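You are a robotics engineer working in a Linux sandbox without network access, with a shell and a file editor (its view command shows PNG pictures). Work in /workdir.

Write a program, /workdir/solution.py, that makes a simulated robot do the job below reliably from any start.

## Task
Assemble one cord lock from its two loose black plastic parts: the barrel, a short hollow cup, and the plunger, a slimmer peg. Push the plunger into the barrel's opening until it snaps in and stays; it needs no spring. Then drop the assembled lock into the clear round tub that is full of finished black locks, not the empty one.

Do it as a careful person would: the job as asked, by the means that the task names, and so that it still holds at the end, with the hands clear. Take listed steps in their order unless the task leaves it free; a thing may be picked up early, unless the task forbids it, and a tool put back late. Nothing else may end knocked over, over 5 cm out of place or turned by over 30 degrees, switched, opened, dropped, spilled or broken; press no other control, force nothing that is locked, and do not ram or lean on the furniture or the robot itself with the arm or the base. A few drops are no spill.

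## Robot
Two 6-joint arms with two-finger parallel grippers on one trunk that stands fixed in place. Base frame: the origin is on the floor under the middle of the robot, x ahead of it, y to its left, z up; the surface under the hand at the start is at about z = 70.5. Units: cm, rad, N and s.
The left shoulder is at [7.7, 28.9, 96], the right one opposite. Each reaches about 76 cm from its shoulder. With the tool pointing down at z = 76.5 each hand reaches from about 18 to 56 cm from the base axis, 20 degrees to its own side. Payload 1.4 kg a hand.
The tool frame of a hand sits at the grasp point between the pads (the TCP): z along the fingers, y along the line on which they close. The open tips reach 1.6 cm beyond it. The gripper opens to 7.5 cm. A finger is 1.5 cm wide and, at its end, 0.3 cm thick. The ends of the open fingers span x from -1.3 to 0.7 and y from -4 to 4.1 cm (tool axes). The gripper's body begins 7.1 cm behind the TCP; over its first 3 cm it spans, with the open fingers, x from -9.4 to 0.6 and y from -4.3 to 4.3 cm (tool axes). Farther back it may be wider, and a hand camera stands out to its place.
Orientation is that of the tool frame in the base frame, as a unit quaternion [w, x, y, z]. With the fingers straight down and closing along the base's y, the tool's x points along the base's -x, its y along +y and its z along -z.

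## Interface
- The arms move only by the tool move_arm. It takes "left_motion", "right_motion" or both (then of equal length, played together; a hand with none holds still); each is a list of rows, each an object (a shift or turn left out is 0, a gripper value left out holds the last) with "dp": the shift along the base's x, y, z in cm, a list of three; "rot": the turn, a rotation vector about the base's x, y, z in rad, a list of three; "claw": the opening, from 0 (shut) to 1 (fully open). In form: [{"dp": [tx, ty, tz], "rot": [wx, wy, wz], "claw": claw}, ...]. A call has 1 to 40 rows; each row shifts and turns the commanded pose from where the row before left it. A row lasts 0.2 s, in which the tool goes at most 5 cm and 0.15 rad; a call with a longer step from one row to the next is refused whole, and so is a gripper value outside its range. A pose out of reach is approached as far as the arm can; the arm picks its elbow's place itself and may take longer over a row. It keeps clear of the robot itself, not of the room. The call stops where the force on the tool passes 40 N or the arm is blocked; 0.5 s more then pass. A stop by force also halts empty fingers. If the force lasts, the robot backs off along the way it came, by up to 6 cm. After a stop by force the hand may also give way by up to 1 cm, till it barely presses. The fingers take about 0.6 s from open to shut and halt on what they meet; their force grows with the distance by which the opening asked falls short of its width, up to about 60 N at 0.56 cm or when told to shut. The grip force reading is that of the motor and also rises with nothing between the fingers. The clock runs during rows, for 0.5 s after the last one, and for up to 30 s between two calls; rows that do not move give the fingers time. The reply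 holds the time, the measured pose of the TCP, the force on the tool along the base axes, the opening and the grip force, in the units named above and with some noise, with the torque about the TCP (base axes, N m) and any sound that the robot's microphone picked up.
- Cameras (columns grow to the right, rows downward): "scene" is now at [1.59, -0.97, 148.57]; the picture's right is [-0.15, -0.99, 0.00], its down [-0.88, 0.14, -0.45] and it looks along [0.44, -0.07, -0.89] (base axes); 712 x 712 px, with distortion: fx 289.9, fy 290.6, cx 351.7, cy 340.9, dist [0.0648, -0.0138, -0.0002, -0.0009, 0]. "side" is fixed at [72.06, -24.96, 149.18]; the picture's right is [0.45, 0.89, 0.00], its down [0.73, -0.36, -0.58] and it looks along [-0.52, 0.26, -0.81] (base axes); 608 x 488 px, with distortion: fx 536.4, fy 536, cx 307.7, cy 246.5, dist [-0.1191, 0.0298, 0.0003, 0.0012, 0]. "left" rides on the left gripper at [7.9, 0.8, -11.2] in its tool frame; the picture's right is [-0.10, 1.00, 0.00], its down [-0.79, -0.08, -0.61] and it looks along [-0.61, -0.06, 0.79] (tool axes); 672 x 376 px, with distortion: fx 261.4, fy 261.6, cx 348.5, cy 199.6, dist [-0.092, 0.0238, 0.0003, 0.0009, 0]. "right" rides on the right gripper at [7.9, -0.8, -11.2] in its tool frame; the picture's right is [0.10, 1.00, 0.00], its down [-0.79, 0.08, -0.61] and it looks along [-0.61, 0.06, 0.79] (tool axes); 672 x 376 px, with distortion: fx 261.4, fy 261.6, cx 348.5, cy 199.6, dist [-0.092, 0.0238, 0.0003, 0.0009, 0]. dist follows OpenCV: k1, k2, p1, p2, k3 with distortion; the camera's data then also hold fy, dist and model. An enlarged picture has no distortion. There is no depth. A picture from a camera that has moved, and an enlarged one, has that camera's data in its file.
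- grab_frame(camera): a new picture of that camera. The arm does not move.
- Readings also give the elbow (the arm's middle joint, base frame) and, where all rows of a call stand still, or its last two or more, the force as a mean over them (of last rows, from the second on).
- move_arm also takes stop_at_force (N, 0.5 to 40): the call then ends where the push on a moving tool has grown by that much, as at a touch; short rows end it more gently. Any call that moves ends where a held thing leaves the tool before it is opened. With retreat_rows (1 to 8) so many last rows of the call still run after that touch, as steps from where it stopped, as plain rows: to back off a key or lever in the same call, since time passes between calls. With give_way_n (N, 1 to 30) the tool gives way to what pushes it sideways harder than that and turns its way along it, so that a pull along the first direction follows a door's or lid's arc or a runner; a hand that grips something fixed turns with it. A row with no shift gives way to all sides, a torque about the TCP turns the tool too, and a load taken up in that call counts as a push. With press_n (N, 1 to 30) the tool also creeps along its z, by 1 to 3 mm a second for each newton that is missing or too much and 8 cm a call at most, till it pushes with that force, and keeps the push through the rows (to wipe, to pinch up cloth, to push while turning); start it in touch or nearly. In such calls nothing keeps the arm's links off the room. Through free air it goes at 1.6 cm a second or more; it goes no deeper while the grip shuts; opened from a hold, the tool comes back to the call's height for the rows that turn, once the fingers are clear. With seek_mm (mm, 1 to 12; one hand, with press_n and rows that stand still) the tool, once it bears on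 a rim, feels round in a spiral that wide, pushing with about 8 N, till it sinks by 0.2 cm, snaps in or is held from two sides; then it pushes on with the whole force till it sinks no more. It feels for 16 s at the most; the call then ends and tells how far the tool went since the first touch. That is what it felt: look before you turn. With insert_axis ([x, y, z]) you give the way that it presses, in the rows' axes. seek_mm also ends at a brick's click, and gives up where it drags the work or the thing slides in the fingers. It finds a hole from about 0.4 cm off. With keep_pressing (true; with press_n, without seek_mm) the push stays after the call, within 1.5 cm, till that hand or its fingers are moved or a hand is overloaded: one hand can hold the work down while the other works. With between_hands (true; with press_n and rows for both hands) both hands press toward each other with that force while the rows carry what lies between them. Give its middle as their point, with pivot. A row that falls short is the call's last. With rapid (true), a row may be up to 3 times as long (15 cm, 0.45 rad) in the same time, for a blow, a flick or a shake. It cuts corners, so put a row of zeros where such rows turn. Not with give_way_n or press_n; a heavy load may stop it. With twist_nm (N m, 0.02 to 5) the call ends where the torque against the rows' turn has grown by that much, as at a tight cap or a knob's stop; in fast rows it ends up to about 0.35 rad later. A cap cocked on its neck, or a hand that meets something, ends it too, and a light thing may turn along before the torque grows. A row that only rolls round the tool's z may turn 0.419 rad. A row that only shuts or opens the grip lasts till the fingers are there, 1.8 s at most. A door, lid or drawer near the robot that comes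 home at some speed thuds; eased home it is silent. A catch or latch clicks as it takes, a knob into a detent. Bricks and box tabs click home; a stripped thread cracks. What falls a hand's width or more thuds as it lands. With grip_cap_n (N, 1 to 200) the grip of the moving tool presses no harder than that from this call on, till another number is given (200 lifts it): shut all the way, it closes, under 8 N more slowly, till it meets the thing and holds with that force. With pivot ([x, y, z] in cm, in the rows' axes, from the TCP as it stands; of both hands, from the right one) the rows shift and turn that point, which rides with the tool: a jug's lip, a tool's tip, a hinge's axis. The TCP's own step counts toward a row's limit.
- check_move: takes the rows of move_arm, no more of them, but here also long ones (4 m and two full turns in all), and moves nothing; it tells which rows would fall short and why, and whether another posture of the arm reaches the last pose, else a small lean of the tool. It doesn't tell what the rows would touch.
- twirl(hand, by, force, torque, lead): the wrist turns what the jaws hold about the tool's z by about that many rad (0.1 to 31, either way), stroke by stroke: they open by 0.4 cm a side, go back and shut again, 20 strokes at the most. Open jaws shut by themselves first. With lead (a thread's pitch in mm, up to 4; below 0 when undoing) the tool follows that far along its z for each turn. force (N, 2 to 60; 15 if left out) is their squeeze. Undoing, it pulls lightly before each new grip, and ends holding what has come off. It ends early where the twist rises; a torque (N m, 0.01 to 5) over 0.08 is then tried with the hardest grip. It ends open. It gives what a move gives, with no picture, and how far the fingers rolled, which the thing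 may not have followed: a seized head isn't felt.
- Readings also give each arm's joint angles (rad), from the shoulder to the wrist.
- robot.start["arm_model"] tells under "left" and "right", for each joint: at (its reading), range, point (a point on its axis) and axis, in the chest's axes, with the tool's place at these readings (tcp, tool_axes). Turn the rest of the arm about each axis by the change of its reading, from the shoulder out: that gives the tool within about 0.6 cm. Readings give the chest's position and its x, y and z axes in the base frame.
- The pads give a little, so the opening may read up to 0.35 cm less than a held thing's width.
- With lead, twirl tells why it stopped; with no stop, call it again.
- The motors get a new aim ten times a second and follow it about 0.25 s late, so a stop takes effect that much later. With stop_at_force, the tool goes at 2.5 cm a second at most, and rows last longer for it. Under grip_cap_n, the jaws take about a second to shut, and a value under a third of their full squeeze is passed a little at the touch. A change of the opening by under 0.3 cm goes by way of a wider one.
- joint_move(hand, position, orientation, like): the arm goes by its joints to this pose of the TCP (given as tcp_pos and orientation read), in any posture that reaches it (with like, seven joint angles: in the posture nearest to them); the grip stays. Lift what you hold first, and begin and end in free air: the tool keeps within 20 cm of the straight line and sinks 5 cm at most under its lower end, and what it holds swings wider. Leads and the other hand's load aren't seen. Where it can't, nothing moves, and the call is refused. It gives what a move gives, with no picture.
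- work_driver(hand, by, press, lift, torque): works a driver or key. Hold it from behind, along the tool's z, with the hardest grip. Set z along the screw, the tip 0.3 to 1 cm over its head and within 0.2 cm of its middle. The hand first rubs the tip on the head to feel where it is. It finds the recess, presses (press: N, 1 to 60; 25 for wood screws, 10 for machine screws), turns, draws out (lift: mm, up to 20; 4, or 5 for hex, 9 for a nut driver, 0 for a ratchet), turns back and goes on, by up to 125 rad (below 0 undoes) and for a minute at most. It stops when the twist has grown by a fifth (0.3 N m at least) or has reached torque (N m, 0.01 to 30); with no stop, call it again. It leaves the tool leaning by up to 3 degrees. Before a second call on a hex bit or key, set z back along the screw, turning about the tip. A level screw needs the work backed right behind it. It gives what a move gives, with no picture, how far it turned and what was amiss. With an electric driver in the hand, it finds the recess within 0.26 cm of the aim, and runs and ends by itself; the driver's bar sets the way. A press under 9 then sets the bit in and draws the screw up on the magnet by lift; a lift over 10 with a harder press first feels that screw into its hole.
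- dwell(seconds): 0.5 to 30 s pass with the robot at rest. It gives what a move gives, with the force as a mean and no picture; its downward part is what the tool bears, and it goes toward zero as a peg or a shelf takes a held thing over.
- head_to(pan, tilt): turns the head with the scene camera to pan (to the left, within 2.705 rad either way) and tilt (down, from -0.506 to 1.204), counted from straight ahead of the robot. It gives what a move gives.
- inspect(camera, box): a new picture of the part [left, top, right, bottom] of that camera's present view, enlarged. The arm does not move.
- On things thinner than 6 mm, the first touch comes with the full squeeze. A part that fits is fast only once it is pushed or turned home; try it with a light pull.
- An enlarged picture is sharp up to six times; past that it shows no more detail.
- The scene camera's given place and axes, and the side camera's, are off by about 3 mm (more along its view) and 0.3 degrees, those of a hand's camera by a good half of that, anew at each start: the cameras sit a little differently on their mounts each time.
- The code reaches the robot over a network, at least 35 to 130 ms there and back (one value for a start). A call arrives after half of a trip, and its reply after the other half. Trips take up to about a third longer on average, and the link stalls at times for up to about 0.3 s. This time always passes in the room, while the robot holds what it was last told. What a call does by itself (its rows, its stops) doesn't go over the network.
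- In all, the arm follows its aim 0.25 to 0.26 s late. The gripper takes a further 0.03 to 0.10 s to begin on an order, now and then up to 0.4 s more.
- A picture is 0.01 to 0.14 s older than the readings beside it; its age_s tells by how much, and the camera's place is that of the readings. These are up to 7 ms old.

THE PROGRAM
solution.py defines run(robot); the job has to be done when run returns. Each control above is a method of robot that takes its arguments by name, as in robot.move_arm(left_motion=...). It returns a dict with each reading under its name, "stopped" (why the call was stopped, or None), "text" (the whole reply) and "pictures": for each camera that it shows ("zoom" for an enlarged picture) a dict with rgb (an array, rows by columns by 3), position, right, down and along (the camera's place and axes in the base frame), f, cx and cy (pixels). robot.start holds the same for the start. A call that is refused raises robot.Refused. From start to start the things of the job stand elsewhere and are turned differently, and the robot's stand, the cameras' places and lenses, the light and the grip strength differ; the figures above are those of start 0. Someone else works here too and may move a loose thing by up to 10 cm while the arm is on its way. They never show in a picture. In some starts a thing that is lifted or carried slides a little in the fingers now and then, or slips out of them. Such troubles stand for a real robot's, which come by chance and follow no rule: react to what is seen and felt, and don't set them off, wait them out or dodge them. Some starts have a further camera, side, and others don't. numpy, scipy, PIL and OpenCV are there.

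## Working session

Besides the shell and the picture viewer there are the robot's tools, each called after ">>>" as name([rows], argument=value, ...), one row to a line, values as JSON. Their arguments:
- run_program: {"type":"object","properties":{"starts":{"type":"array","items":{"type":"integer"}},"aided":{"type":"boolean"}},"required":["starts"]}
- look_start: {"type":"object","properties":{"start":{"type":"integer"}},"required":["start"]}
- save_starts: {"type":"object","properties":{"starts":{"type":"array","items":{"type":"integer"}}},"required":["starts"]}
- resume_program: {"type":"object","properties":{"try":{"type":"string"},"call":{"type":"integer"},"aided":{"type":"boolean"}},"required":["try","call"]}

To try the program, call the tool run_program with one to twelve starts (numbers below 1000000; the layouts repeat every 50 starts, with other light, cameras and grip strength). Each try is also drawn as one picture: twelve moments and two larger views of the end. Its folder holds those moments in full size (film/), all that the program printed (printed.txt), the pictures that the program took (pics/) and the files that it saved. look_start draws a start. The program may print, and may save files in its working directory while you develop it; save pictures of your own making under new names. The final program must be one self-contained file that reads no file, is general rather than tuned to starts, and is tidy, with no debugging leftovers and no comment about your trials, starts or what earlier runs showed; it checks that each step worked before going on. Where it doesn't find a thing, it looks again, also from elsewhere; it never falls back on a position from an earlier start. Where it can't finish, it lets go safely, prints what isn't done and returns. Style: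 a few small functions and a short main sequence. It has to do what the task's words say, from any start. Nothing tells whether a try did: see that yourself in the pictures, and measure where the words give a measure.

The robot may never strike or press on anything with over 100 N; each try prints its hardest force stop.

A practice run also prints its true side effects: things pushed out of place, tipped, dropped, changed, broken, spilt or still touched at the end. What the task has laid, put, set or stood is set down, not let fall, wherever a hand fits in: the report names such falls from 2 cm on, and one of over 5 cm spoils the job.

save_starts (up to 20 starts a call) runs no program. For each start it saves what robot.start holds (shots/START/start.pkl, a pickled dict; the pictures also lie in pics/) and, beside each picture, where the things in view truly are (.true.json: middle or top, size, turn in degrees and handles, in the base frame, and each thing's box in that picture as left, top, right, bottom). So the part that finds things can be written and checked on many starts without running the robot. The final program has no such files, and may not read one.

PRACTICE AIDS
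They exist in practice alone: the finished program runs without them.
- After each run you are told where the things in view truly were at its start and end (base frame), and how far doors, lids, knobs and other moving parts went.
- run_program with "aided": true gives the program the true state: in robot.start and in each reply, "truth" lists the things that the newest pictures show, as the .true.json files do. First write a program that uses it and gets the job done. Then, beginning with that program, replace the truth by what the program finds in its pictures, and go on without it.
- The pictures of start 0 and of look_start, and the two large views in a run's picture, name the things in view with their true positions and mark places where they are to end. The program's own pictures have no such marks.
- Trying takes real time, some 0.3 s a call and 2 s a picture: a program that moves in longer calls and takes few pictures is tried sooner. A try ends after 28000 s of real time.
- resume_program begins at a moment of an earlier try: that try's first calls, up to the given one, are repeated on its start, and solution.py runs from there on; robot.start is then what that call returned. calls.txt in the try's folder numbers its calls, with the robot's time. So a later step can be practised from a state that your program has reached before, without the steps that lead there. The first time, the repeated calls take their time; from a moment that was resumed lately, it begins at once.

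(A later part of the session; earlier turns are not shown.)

View /workdir/v/a.png

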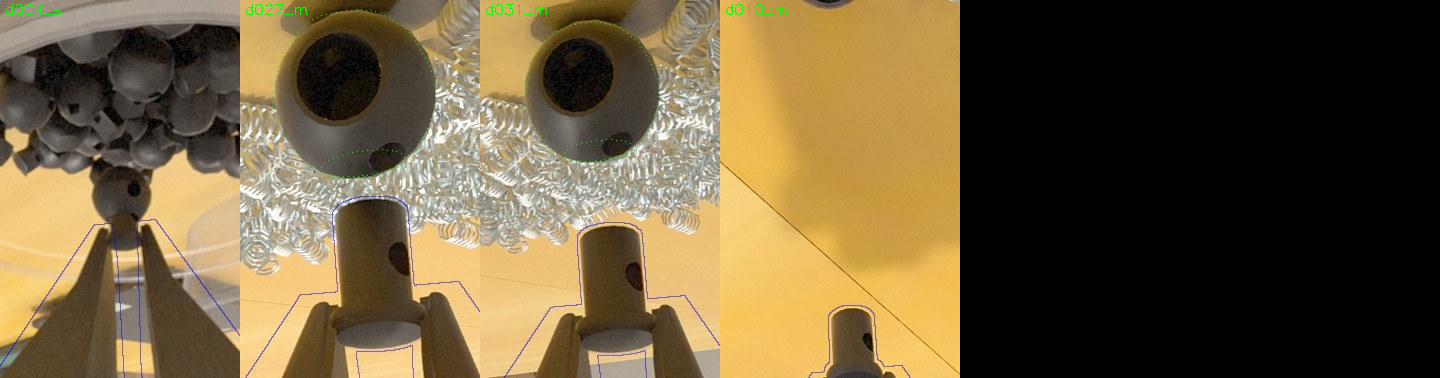

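View /workdir/runs/029_start136/film.png

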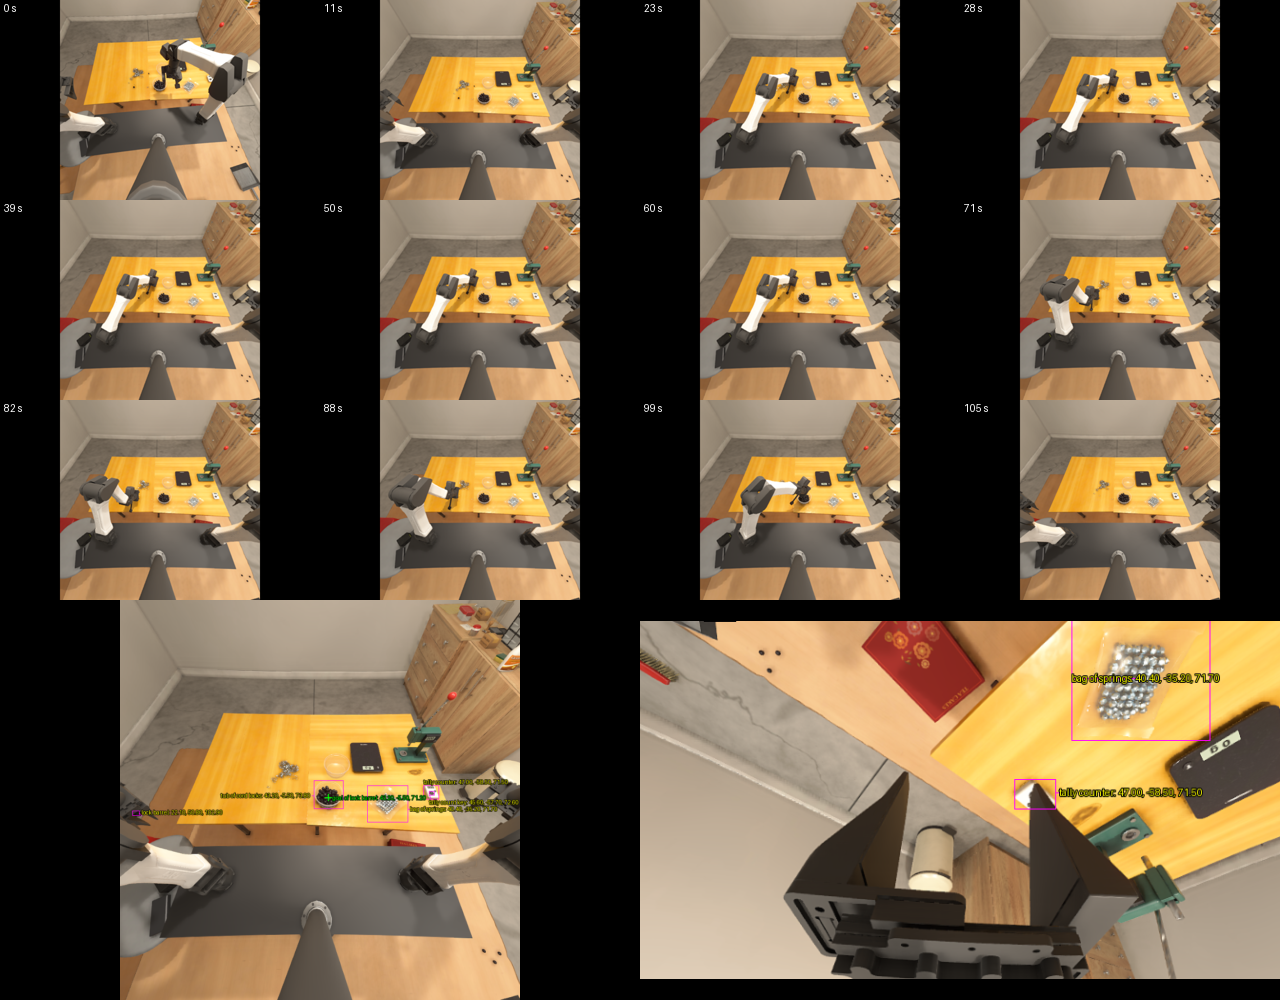

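```bash
cd /workdir && ls && cat main.py | sed -n 1,470p
```

```text
__pycache__
an1.py
an2.py
an3.py
body.py
body_snap.py
core.py
crop.py
dbg.py
dbg2.py
e_entry.py
e_step.py
e_x.py
fit0.py
fit1.py
kin.py
layouts.json
lib0.py
lib1.py
main.py
main_v1.py
main_v2.py
main_v3.py
mk.sh
mont.py
off.py
pics
rch.py
runs
shots
solution.py
start0
stats_.py
summ.py
sv.py
t1.py
t2.py
t3.py
t4.py
t5.py
t6.py
tile.py
tips.py
v
"""Assembles one cord lock and puts it into the tub of finished locks.

The head camera finds the things. The left hand's camera then measures each part by fitting its outline, and steers
the grip, the way into the bore and the check of the snap. Lengths are in cm, angles in rad, forces in N.
"""
from collections import namedtuple
from contextlib import suppress

import cv2
import numpy as np
from scipy.ndimage import map_coordinates
from scipy.spatial.transform import Rotation

UP = np.array([0.0, 0.0, 1.0])
TABLE = 70.5
TUB_RADIUS, TUB_RIM, TUB_FILL = 6.8, 6.6, 4.2  # heights above the table
CELL = 0.15  # grid of the table's chart
LOOKOUTS = (None, None, (36, 15), (40, -8), (48, 10))  # whence to look after each vain search; None is the head
ATTEMPTS = 14

JOINTS = [0, 1, 3, 4, 5, 6]  # the joints that move
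STIFFNESS = np.array([8000, 8000, 8000, 1050, 1000, 1000])  # N cm / rad
FINE = [1, 3, 4]  # shoulder, wrist pitch and wrist yaw make the small moves
CREEP, PLAY = 0.1, np.array([1.8, 0.6])  # their least step; the play that friction leaves to the first two
FINGERTIP = np.array([0.55, 0.0, 1.6])  # the fingers' corner on the camera's side, in tool axes
TILTS = (0.6, 0.65, 0.7, 0.75, 0.8, 0.85, 0.9, 0.95)  # outward tilts of the tool, for a view from the side
TILT_RANGE = (-0.66, 1.0)  # beyond it the gripper's body or its camera comes too near the table
LEAN = 0.2  # of the plunger while its edge goes into the bore

LENGTH = 1.5  # of either part
SEAT = 0.69  # how deep the plunger sits once it has snapped in
ENTERED = 0.42  # from this depth on it cannot be resting on the rim
GRIP_HEIGHT = 0.95  # of the fingers' corner above the plunger's tip
LYING = 1.47  # between a lying plunger's axis and the vertical

# The parts are bodies of revolution: convex solids given as (radius, height) pairs, and the slants in which they rest.
Shape = namedtuple("Shape", "name solids bore slants")
BALL = [(.527, 0), (.719, .193), (.831, .467), (.907, .74), (.856, .994), (.674, 1.328), (.507, LENGTH)]
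SHAFT, HEAD = [(.38, 0), (.405, .03), (.405, 1.3)], [(.525, 1.24), (.546, 1.37), (.495, LENGTH)]
SEATED_BALL = [(radius, height + SEAT - LENGTH) for radius, height in BALL]
BARREL = Shape("barrel", [BALL], [(.459, LENGTH)], (0,))
PLUNGER = Shape("plunger", [SHAFT, HEAD], None, (0, LYING, np.pi))
LOCK = Shape("lock", [SEATED_BALL, SHAFT, HEAD], None, (0, 1.8))  # measured from the plunger's tip


class Setback(Exception):
    """A step did not work out."""


class NotFound(Setback):
    """A thing was not seen."""


class BadGrip(Setback):
    """The plunger sits in the fingers in a way that is of no use."""


# ---------------------------------------------------------------- geometry

def unit(v):
    return np.asarray(v, float) / np.linalg.norm(v)


def turn(vector):
    return cv2.Rodrigues(np.asarray(vector, float))[0]


def rotvec(matrix):
    return Rotation.from_matrix(matrix).as_rotvec()


def swing(a, b):
    """The shortest turn that takes direction a to direction b."""
    normal = np.cross(a, b) + [1e-12, 0, 0]
    return turn(unit(normal) * np.arctan2(np.linalg.norm(normal), np.dot(a, b)))


def heading(yaw):
    return np.array([np.cos(yaw), np.sin(yaw), 0.0])


def attitude(yaw, tilt):
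    """Tool axes with the fingers tilted from straight down toward this heading, closing across it."""
    return turn([0, 0, yaw]) @ turn([0, -tilt, 0]) @ np.diag([-1.0, 1.0, -1.0])


def apart(a, b):
    return np.linalg.norm((a - b)[..., :2], axis=-1)


class Part(namedtuple("Part", "shape foot axis")):
    """A shape with the middle of its lower end and its direction."""

    def at(self, height):
        return self.foot + height * self.axis

    def placed(self, origin, axes):
        return Part(self.shape, origin + axes @ self.foot, axes @ self.axis)

    def relative(self, origin, axes):
        return Part(self.shape, axes.T @ (self.foot - origin), axes.T @ self.axis)

    def points(self, profile):
        angles = np.linspace(0, 2 * np.pi, 40, endpoint=False)
        rings = [np.c_[r * np.cos(angles), r * np.sin(angles), np.full(40, h)] for r, h in profile]
        return self.foot + np.vstack(rings) @ swing(UP, self.axis).T

    def slant(self):
        return np.arccos(np.clip(self.axis[2], -1, 1))

    def lowest(self):
        return self.points(sum(self.shape.solids, []))[:, 2].min()


def resting(shape, spot):
    """The ways in which a part may stand or lie at a spot."""
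    axes = [np.sin(slant) * heading(yaw) + np.cos(slant) * UP for slant in shape.slants
            for yaw in np.linspace(0, 2 * np.pi, 12 if 0 < slant < np.pi else 1, endpoint=False)]
    return [Part(shape, spot - np.mean(shape.solids[0], axis=0)[1] * axis, axis) for axis in axes]


# ---------------------------------------------------------------- pictures

class View:
    """A picture with its camera; `hidden` marks the pixels that are known to show something else."""

    def __init__(self, picture):
        self.rgb = picture["rgb"]
        self.eye = np.array(picture["position"], float)
        self.axes = Rotation.from_matrix(np.transpose([picture[k] for k in ("right", "down", "along")])).as_matrix()
        self.f, self.centre = picture["f"], np.array([picture["cx"], picture["cy"]])
        self.dist = picture.get("dist", [0, 0])
        self.light = cv2.GaussianBlur(np.sqrt(self.rgb[..., 0] + np.float32(4)), (0, 0), 1.0)
        self.hidden = np.zeros(self.light.shape, np.uint8)

    def changed(self, **fields):
        other = View.__new__(View)
        other.__dict__.update(self.__dict__, **fields)
        return other

    def project(self, points):
        v = (points - self.eye) @ self.axes
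        xy = v[..., :2] / v[..., 2:]
        r2 = (xy ** 2).sum(-1, keepdims=True)
        return xy * (1 + self.dist[0] * r2 + self.dist[1] * r2 ** 2) * self.f + self.centre

    def ray(self, uv):
        """The direction through a pixel of an enlarged picture, with depth 1."""
        return self.axes @ np.append((uv - self.centre) / self.f, 1.0)

    def depth(self, point):
        return (point - self.eye) @ self.axes[:, 2]

    def hull(self, points):
        return points[cv2.convexHull(self.project(points).astype(np.float32), returnPoints=False)[:, 0]]

    def mask(self, solids):
        mask = np.zeros(self.light.shape, np.uint8)
        for points in solids:
            cv2.fillConvexPoly(mask, np.int32(self.project(self.hull(points)) * 16), 1, shift=4)
        return mask

    def silhouette(self, part):
        return self.mask([part.points(profile) for profile in part.shape.solids])

    def without(self, part):
        return self.changed(hidden=self.hidden | cv2.dilate(self.silhouette(part), np.ones((7, 7))))


def enlarge(robot, camera, lens, points, zoom):
    """A new picture of the camera's view round one or more points, enlarged as far as they all stay in it."""
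    size, uv = np.array(lens.rgb.shape[1::-1]), lens.project(np.atleast_2d(points))
    half = size / 2 * np.clip((np.ptp(uv, axis=0) / size).max(), 1 / zoom, 1)
    middle = np.clip((uv.min(0) + uv.max(0)) / 2, half, size - half)
    box = np.r_[middle - half, middle + half].clip(0).tolist()
    return View(robot.inspect(camera=camera, box=box)["pictures"]["zoom"])


def peaks(score, least, spacing):
    """The places (row, column) where the score is highest, in falling order."""
    score = score.copy()
    while score.max() > least:
        row, column = np.unravel_index(score.argmax(), score.shape)
        yield row, column
        cv2.circle(score, (column, row), int(spacing), -1, -1)


# ---------------------------------------------------------------- measuring a part by its outline

def outline(view, points):
    """Evenly spaced points of a convex solid's outline, with their outward normals in the picture."""
    points = view.hull(points)
    points = np.vstack([points, points[:1]])
    sides = np.diff(view.project(points), axis=0)
    lengths = np.linalg.norm(sides, axis=1)
    ends = np.r_[0, np.cumsum(lengths)]
    along = np.arange(0, ends[-1], 2.5)
    k = np.searchsorted(ends, along, side="right") - 1
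    share = ((along - ends[k]) / lengths[k])[:, None]
    return points[k] * (1 - share) + points[k + 1] * share, np.c_[sides[k, 1], -sides[k, 0]] / lengths[k, None]


def edges(view, uv, normals, reach):
    """Where along each normal the picture brightens most, and how strongly."""
    steps = np.arange(-reach - 0.5, reach + 0.6, 0.5)
    spots = uv[:, None] + steps[:, None] * normals[:, None]
    values = map_coordinates(view.light, [spots[..., 1], spots[..., 0]], order=1, mode="nearest")
    rise, steps = values[:, 2:] - values[:, :-2], steps[1:-1]
    k = np.argmax(rise * (1 - 0.5 * (steps / reach) ** 2), axis=1).clip(1, len(steps) - 2)
    a, b, c = (rise[np.arange(len(k)), k + d] for d in (-1, 0, 1))
    return steps[k] + 0.5 * np.clip(0.5 * (a - c) / np.minimum(a - 2 * b + c, -1e-6), -1, 1), b


def misfit(view, part, reach, with_bore):
    """For the visible points of the outline: how they shift with the part, how far off the edges lie, which count."""
    inside = cv2.erode(view.silhouette(part), np.ones((5, 5)))
    contours = [(solid, 0.3, view.hidden | inside) for solid in part.shape.solids]
    if with_bore and part.shape.bore and part.axis @ unit(view.eye - part.foot) > 0.15:
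        contours.append((part.shape.bore, 0.08, view.hidden))
    results = []
    for profile, least, hidden in contours:
        points, normals = outline(view, part.points(profile))
        uv = view.project(points)
        seen = map_coordinates(hidden, uv.T[::-1], order=0, cval=1) == 0
        if profile in (BALL, SEATED_BALL):  # its lower half mirrors the table
            seen &= points[:, 2] > part.at(np.mean(profile, axis=0)[1])[2] - 0.1
        points, normals, uv = points[seen], normals[seen], uv[seen]
        miss, strength = edges(view, uv, normals, reach)
        nudges = [*np.eye(3)] + [np.cross(d, points - part.foot) for d in np.eye(3)]
        slopes = [((view.project(points + 0.01 * d) - uv) * normals).sum(1) * 100 for d in nudges]
        results.append((np.transpose(slopes), miss, strength > least))
    return [np.concatenate(column) for column in zip(*results)]


def fit(view, guess, sway=0.1):
    """Fits a part's outline to the picture's edges: (share of the outline that was found, part)."""
    part, prior = guess, np.diag([2.0] * 3 + [4 / sway] * 3)
    for scale in (1, 1, .7, .5, .35, .25, .2, .15, .15):
        reach = max(2.0, 0.2 * scale * view.f / view.depth(part.foot))
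        slopes, miss, clear = misfit(view, part, reach, with_bore=scale < 1)
        pull = prior @ np.r_[guess.foot - part.foot, np.cross(part.axis, guess.axis)]
        change = np.zeros(6)
        for _ in range(5):
            weight = clear / (1 + ((miss - slopes @ change) / (0.4 + 3 * scale ** 2)) ** 2)
            change = np.linalg.solve(slopes.T * weight @ slopes + prior ** 2, slopes.T * weight @ miss + prior @ pull)
        part = Part(part.shape, part.foot + change[:3].clip(-1, 1), turn(change[3:]) @ part.axis)
    return np.sum(clear & (np.abs(miss) < 1.6)) / max(len(miss), 40), part


def matches(view, guess, slack):
    """Slides a part's silhouette over the picture, by up to slack: the parts at the places that are darkest for it."""
    depth, uv = view.depth(guess.foot), view.project(guess.foot)
    if depth < 5 or np.abs(uv - view.centre).max() > 3 * view.f:
        return
    shrink = min(1.0, 24 * depth / view.f)
    light = np.log(np.where(view.hidden, np.median(view.light), view.light))
    light = cv2.resize(light, None, fx=shrink, fy=shrink, interpolation=cv2.INTER_AREA)
    stamp = view.changed(f=view.f * shrink, centre=(view.centre - uv) * shrink + 70, light=np.zeros((141, 141)))
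    inside = stamp.silhouette(guess)
    ring = cv2.dilate(inside, np.ones((7, 7))) - inside
    score = cv2.filter2D(light, -1, np.float32(ring / ring.sum() - inside / inside.sum()))
    rows, columns = np.indices(score.shape)
    pixels = stamp.f / depth
    score[np.hypot(columns - uv[0] * shrink, rows - uv[1] * shrink) > slack * pixels] = 0
    for row, column in peaks(score, max(0.06, 0.5 * score.max()), pixels):
        yield guess._replace(foot=view.eye + depth * view.ray((np.array([column, row]) + 0.5) / shrink - 0.5))


def measure(view, guesses, slack):
    """The part that fits the picture best, from one or more guesses of how it stands; None if none fits."""
    fits = [(*fit(view, start), guess.slant()) for guess in guesses for start in matches(view, guess, slack)]
    scores = [(share - 0.8 * abs(part.slant() - slant), part) for share, part, slant in fits if share > 0.7]
    note(view, *max(scores, key=lambda score: score[0], default=max(fits, key=lambda f: f[0], default=(0, None))[:2]), scores)  #dbg
    return max(scores, key=lambda score: score[0], default=(0, None))[1]


# ---------------------------------------------------------------- finding things on the table

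def chart(view, height):
    """The picture spread out on a level plane above the table: (places, colours, where they are known)."""
    x, y = np.meshgrid(np.arange(18, 84, CELL), np.arange(-42, 44, CELL), indexing="ij")
    places = np.dstack([x, y, np.full_like(x, TABLE + height)])
    layers = cv2.remap(np.float32(np.dstack([view.rgb, 1 - view.hidden])), np.float32(view.project(places)), None, cv2.INTER_LINEAR)
    return places, layers[..., :3], (layers[..., 3] > 0.9) & (view.depth(places) > 0)


def ring_mean(image, inner, outer, sector=None):
    n = int(outer / CELL) + 1
    x, y = np.mgrid[-n:n + 1, -n:n + 1] * CELL
    kernel = (np.hypot(x, y) >= inner) & (np.hypot(x, y) <= outer)
    if sector is not None:
        kernel &= np.arctan2(y, x) // (np.pi / 4) % 8 == sector
    return cv2.filter2D(image, -1, np.float32(kernel / kernel.sum()))


def room_in(mask):
    """How far each place of the chart lies inside a mask."""
    return cv2.distanceTransform(np.pad(np.uint8(mask), 1), cv2.DIST_L2, 5)[1:-1, 1:-1] * CELL


def find_tubs(view):
    """The middles of the clear tubs' rims: (all of them, those with black contents)."""
    places, colours, known = chart(view, TUB_RIM)
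    pale = np.uint8(np.clip(150 * colours[..., 2] / (colours[..., 0] + 8), 0, 255))
    ridge = np.clip((np.float32(pale) - cv2.medianBlur(pale, 13)) / 9, -1, 1) * known
    rims = list(peaks(ring_mean(ridge, TUB_RADIUS - 0.15, TUB_RADIUS + 0.15), 0.42, 10 / CELL))
    dark = known & (ring_mean(colours[..., 0], 0, 3) < 0.45 * np.median(colours[known, 0]))
    return [places[at] for at in rims], [places[at] for at in rims if dark[at]]


def find_wood(colours, known):
    """Masks of the bare wood and of the whole table."""
    red, green, blue = cv2.split(colours)
    yellow = cv2.blur((green - blue) / (red + 8), (5, 5))
    wood = cv2.morphologyEx(np.uint8(yellow > 0.7 * np.median(yellow[known])), cv2.MORPH_OPEN, np.ones((9, 9)))
    contour = max(cv2.findContours(wood, cv2.RETR_EXTERNAL, cv2.CHAIN_APPROX_SIMPLE)[0], key=cv2.contourArea)
    return wood, cv2.fillConvexPoly(np.zeros_like(wood), cv2.convexHull(contour), 1)


def find_spots(view, tubs, shoulder):
    """The small black things on the table, the plainest first: (those as wide as a barrel, the slimmer ones)."""
    places, colours, known = chart(view, LENGTH / 2)
    table = (room_in(find_wood(colours, known)[1] & known) > 1.8) & (apart(places, shoulder) < 76)
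    light = np.log(np.maximum(colours[..., 0] / np.median(colours[known, 0]), 0.2))
    core, flank = ring_mean(light, 0, 0.4), ring_mean(light, 0.55, 0.85)
    around = np.sort([ring_mean(light, 1.4, 2.0, sector) for sector in range(8)], axis=0)[1]
    wide, slim = [], []
    for at in peaks((around - (2 * core + flank) / 3) * table, 0.3, 1.5 / CELL):
        if all(apart(places[at], tub) > TUB_RADIUS for tub in tubs) and core[at] < -1.15:
            (wide if flank[at] - core[at] < 0.3 * (around[at] - core[at]) else slim).append(places[at])
            print("spot", places[at], "core %.2f flank %.2f around %.2f" % (core[at], flank[at], around[at]))  #dbg
    return wide, slim


def find_bare_place(view, shoulder):
    """The place in front of the shoulder that has the most bare table round it."""
    places, colours, known = chart(view, 0)
    handy = (np.abs(apart(places, shoulder) - 38) < 5) & (np.abs(places[..., 1] - shoulder[1]) < 6)
    return places[handy][room_in(find_wood(colours, known)[0] & known)[handy].argmax()]


def overview(robot):
    lens = View(robot.grab_frame(camera="scene")["pictures"]["scene"])
    return enlarge(robot, "scene", lens, np.array([48.0, 2.0, TABLE]), 800 / lens.f)


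class Scene:
    """What was last seen on the table; `height` is the table's height by the arm's own readings."""

    def __init__(self):
        self.tubs, self.full, self.wide, self.slim = [], [], [], []
        self.bare, self.height = None, TABLE


# ---------------------------------------------------------------- the arm

class Arm:
    """One arm with its model and its camera.

    `aim` is its commanded pose and `lag` how far it comes to rest from that. `skew` is the turn that makes up for the
    error of its readings, `held` the part in its fingers (in tool axes), `locked` whether the parts have snapped together.
    """

    def __init__(self, robot, side):
        self.robot, self.side, self.reply = robot, side, robot.start
        model, chest = robot.start["arm_model"][side], np.array(robot.start["chest position"])
        self.zero, self.range = np.array(model["at"])[JOINTS], np.array(model["range"])[JOINTS]
        self.pivots = np.array(model["point"])[JOINTS] + chest
        self.hinges = [unit(model["axis"][j]) for j in JOINTS]
        self.rest = model["tcp"] + chest, Rotation.from_matrix(np.transpose(model["tool_axes"])).as_matrix()
        self.aim = tcp, axes = self.pose()
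        self.lens = View(robot.start["pictures"][side])
        self.mount = axes.T @ (self.lens.eye - tcp), axes.T @ self.lens.axes
        self.shoulder, self.tip, self.skew, self.lag = self.pivots[0], FINGERTIP, np.eye(3), 0.4 * UP
        self.held, self.locked = None, False

    def read(self, name):
        return np.array(self.reply[f"{self.side}_{name}"])

    def pose(self):
        return self.read("tcp_pos"), Rotation.from_quat(np.roll(self.read("orientation"), -1)).as_matrix()

    def bearing(self, point):
        return np.arctan2(*(point - self.shoulder)[1::-1])

    def forward(self, angles):
        """The tool's place, axes and Jacobian at these joint angles."""
        rot, shift, pivots, hinges = np.eye(3), np.zeros(3), [], []
        for pivot, hinge, angle in zip(self.pivots, self.hinges, angles - self.zero):
            pivots.append(rot @ pivot + shift)
            hinges.append(rot @ hinge)
            rot = rot @ turn(hinge * angle)
            shift = pivots[-1] - rot @ pivot
        tcp = rot @ self.rest[0] + shift
        return tcp, rot @ self.rest[1], np.vstack([np.cross(hinges, tcp - pivots).T, np.transpose(hinges)])

    def solve(self, tcp, axes, margin=0.0):
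        """The joint angles for a pose, or None if it is out of reach."""
        angles = self.zero
        for _ in range(40):
            at, rot, jacobian = self.forward(angles)
            error = np.r_[tcp - at, 20 * rotvec(axes @ rot.T)]
            if np.linalg.norm(error) < 1e-3:
                return angles
            jacobian[3:] *= 20
            step = np.linalg.solve(jacobian.T @ jacobian + 0.05 * np.eye(6), jacobian.T @ error)
            angles = angles + step * min(1, 0.4 / np.abs(step).max())
            angles = np.clip(angles, self.range[:, 0] + margin, self.range[:, 1] - margin)
        return None

    def move(self, *poses, claw=None, step=3.0, wait=1):
        """Sends the tool along straight lines through the poses (place, axes)."""
        rows = []
        for tcp, axes in poses:
            shift, spin = tcp - self.aim[0], rotvec(axes @ self.aim[1].T)
            count = int(max(np.linalg.norm(shift) / step, np.linalg.norm(spin) / min(0.12, 0.2 * step))) + 1
            rows += [{"dp": (shift / count).tolist(), "rot": (spin / count).tolist()} for _ in range(count)]
            self.aim = tcp, axes
        rows += [{"dp": [0, 0, 0]} for _ in range(wait)]
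        if claw is not None:
            rows[0]["claw"] = claw
        for first in range(0, len(rows), 40):
            self.reply = self.robot.move_arm(**{f"{self.side}_motion": rows[first:first + 40]})
            CALLS[0] += 1  #dbg
            heard = self.reply.get("heard") or ""
            self.locked = (self.locked or "snap" in heard) and "pop" not in heard
            if heard: print("HEARD" if heard != "snap" else "heard", heard, self.reply["time_s"])  #dbg
            if self.reply["stopped"] or "out of reach" in self.reply["text"]:
                self.aim = self.pose()
                raise Setback(f"the arm stopped: {self.reply['stopped'] or 'out of reach'}")
        if self.held and self.read("gripper_width") < 0.4:
            self.held = None
            raise Setback("the fingers are empty")

    def rise(self, height, **options):
        tcp, axes = self.aim
        self.move((np.r_[tcp[:2], self.pose()[0][2] + height], axes), **options)

    def lower(self, tcp, axes):
        """Comes down on a pose from above, so that the joints' friction leaves the same lag as the time before."""
        self.move((tcp - self.lag + 2.5 * UP, axes), (tcp - self.lag + 2.2 * UP, axes), step=1.5, wait=0)
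        self.move((tcp - self.lag, axes), step=0.7)
        self.lag = self.lag + 0.8 * (self.pose()[0] - tcp)

    def angles(self, pose=None):
        """The joint angles of a pose, or of the commanded one."""
        angles = self.solve(*(pose or self.aim))
        if angles is None:
            raise Setback("the hand is at the end of its reach")
        return angles

    def strokes(self, point):
        """How a point in tool axes moves for each rad that the shoulder, the wrist's pitch or its yaw turns alone."""
        _, axes, jacobian = self.forward(self.angles())
        return (jacobian[:3] + np.cross(jacobian[3:].T, axes @ point).T)[:, FINE]

    def nudge(self, point, shift, tolerance):
        """Shifts a point in tool axes a little. Shoulder and pitch creep on until they have done their shares."""
        strokes = self.strokes(point)
        levers = np.linalg.norm(strokes, axis=0)
        angles, start = self.angles(), self.pose()[0]
        wanted = np.linalg.solve(strokes / levers, shift)
        steps, spent = np.array([0, 0, 0.7 * abs(wanted[2])]), np.zeros(3)
        while True:
            done = np.linalg.solve(self.strokes(np.zeros(3)), self.pose()[0] - start) * levers
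            left = (np.sign(wanted) * (wanted - done))[:2]
            steps[:2] = np.maximum(0.5 * left, CREEP) * (left > tolerance) * ((spent - np.abs(wanted))[:2] < PLAY)
            if not steps.any():
                return
            angles[FINE] += np.sign(wanted) * steps / levers
```

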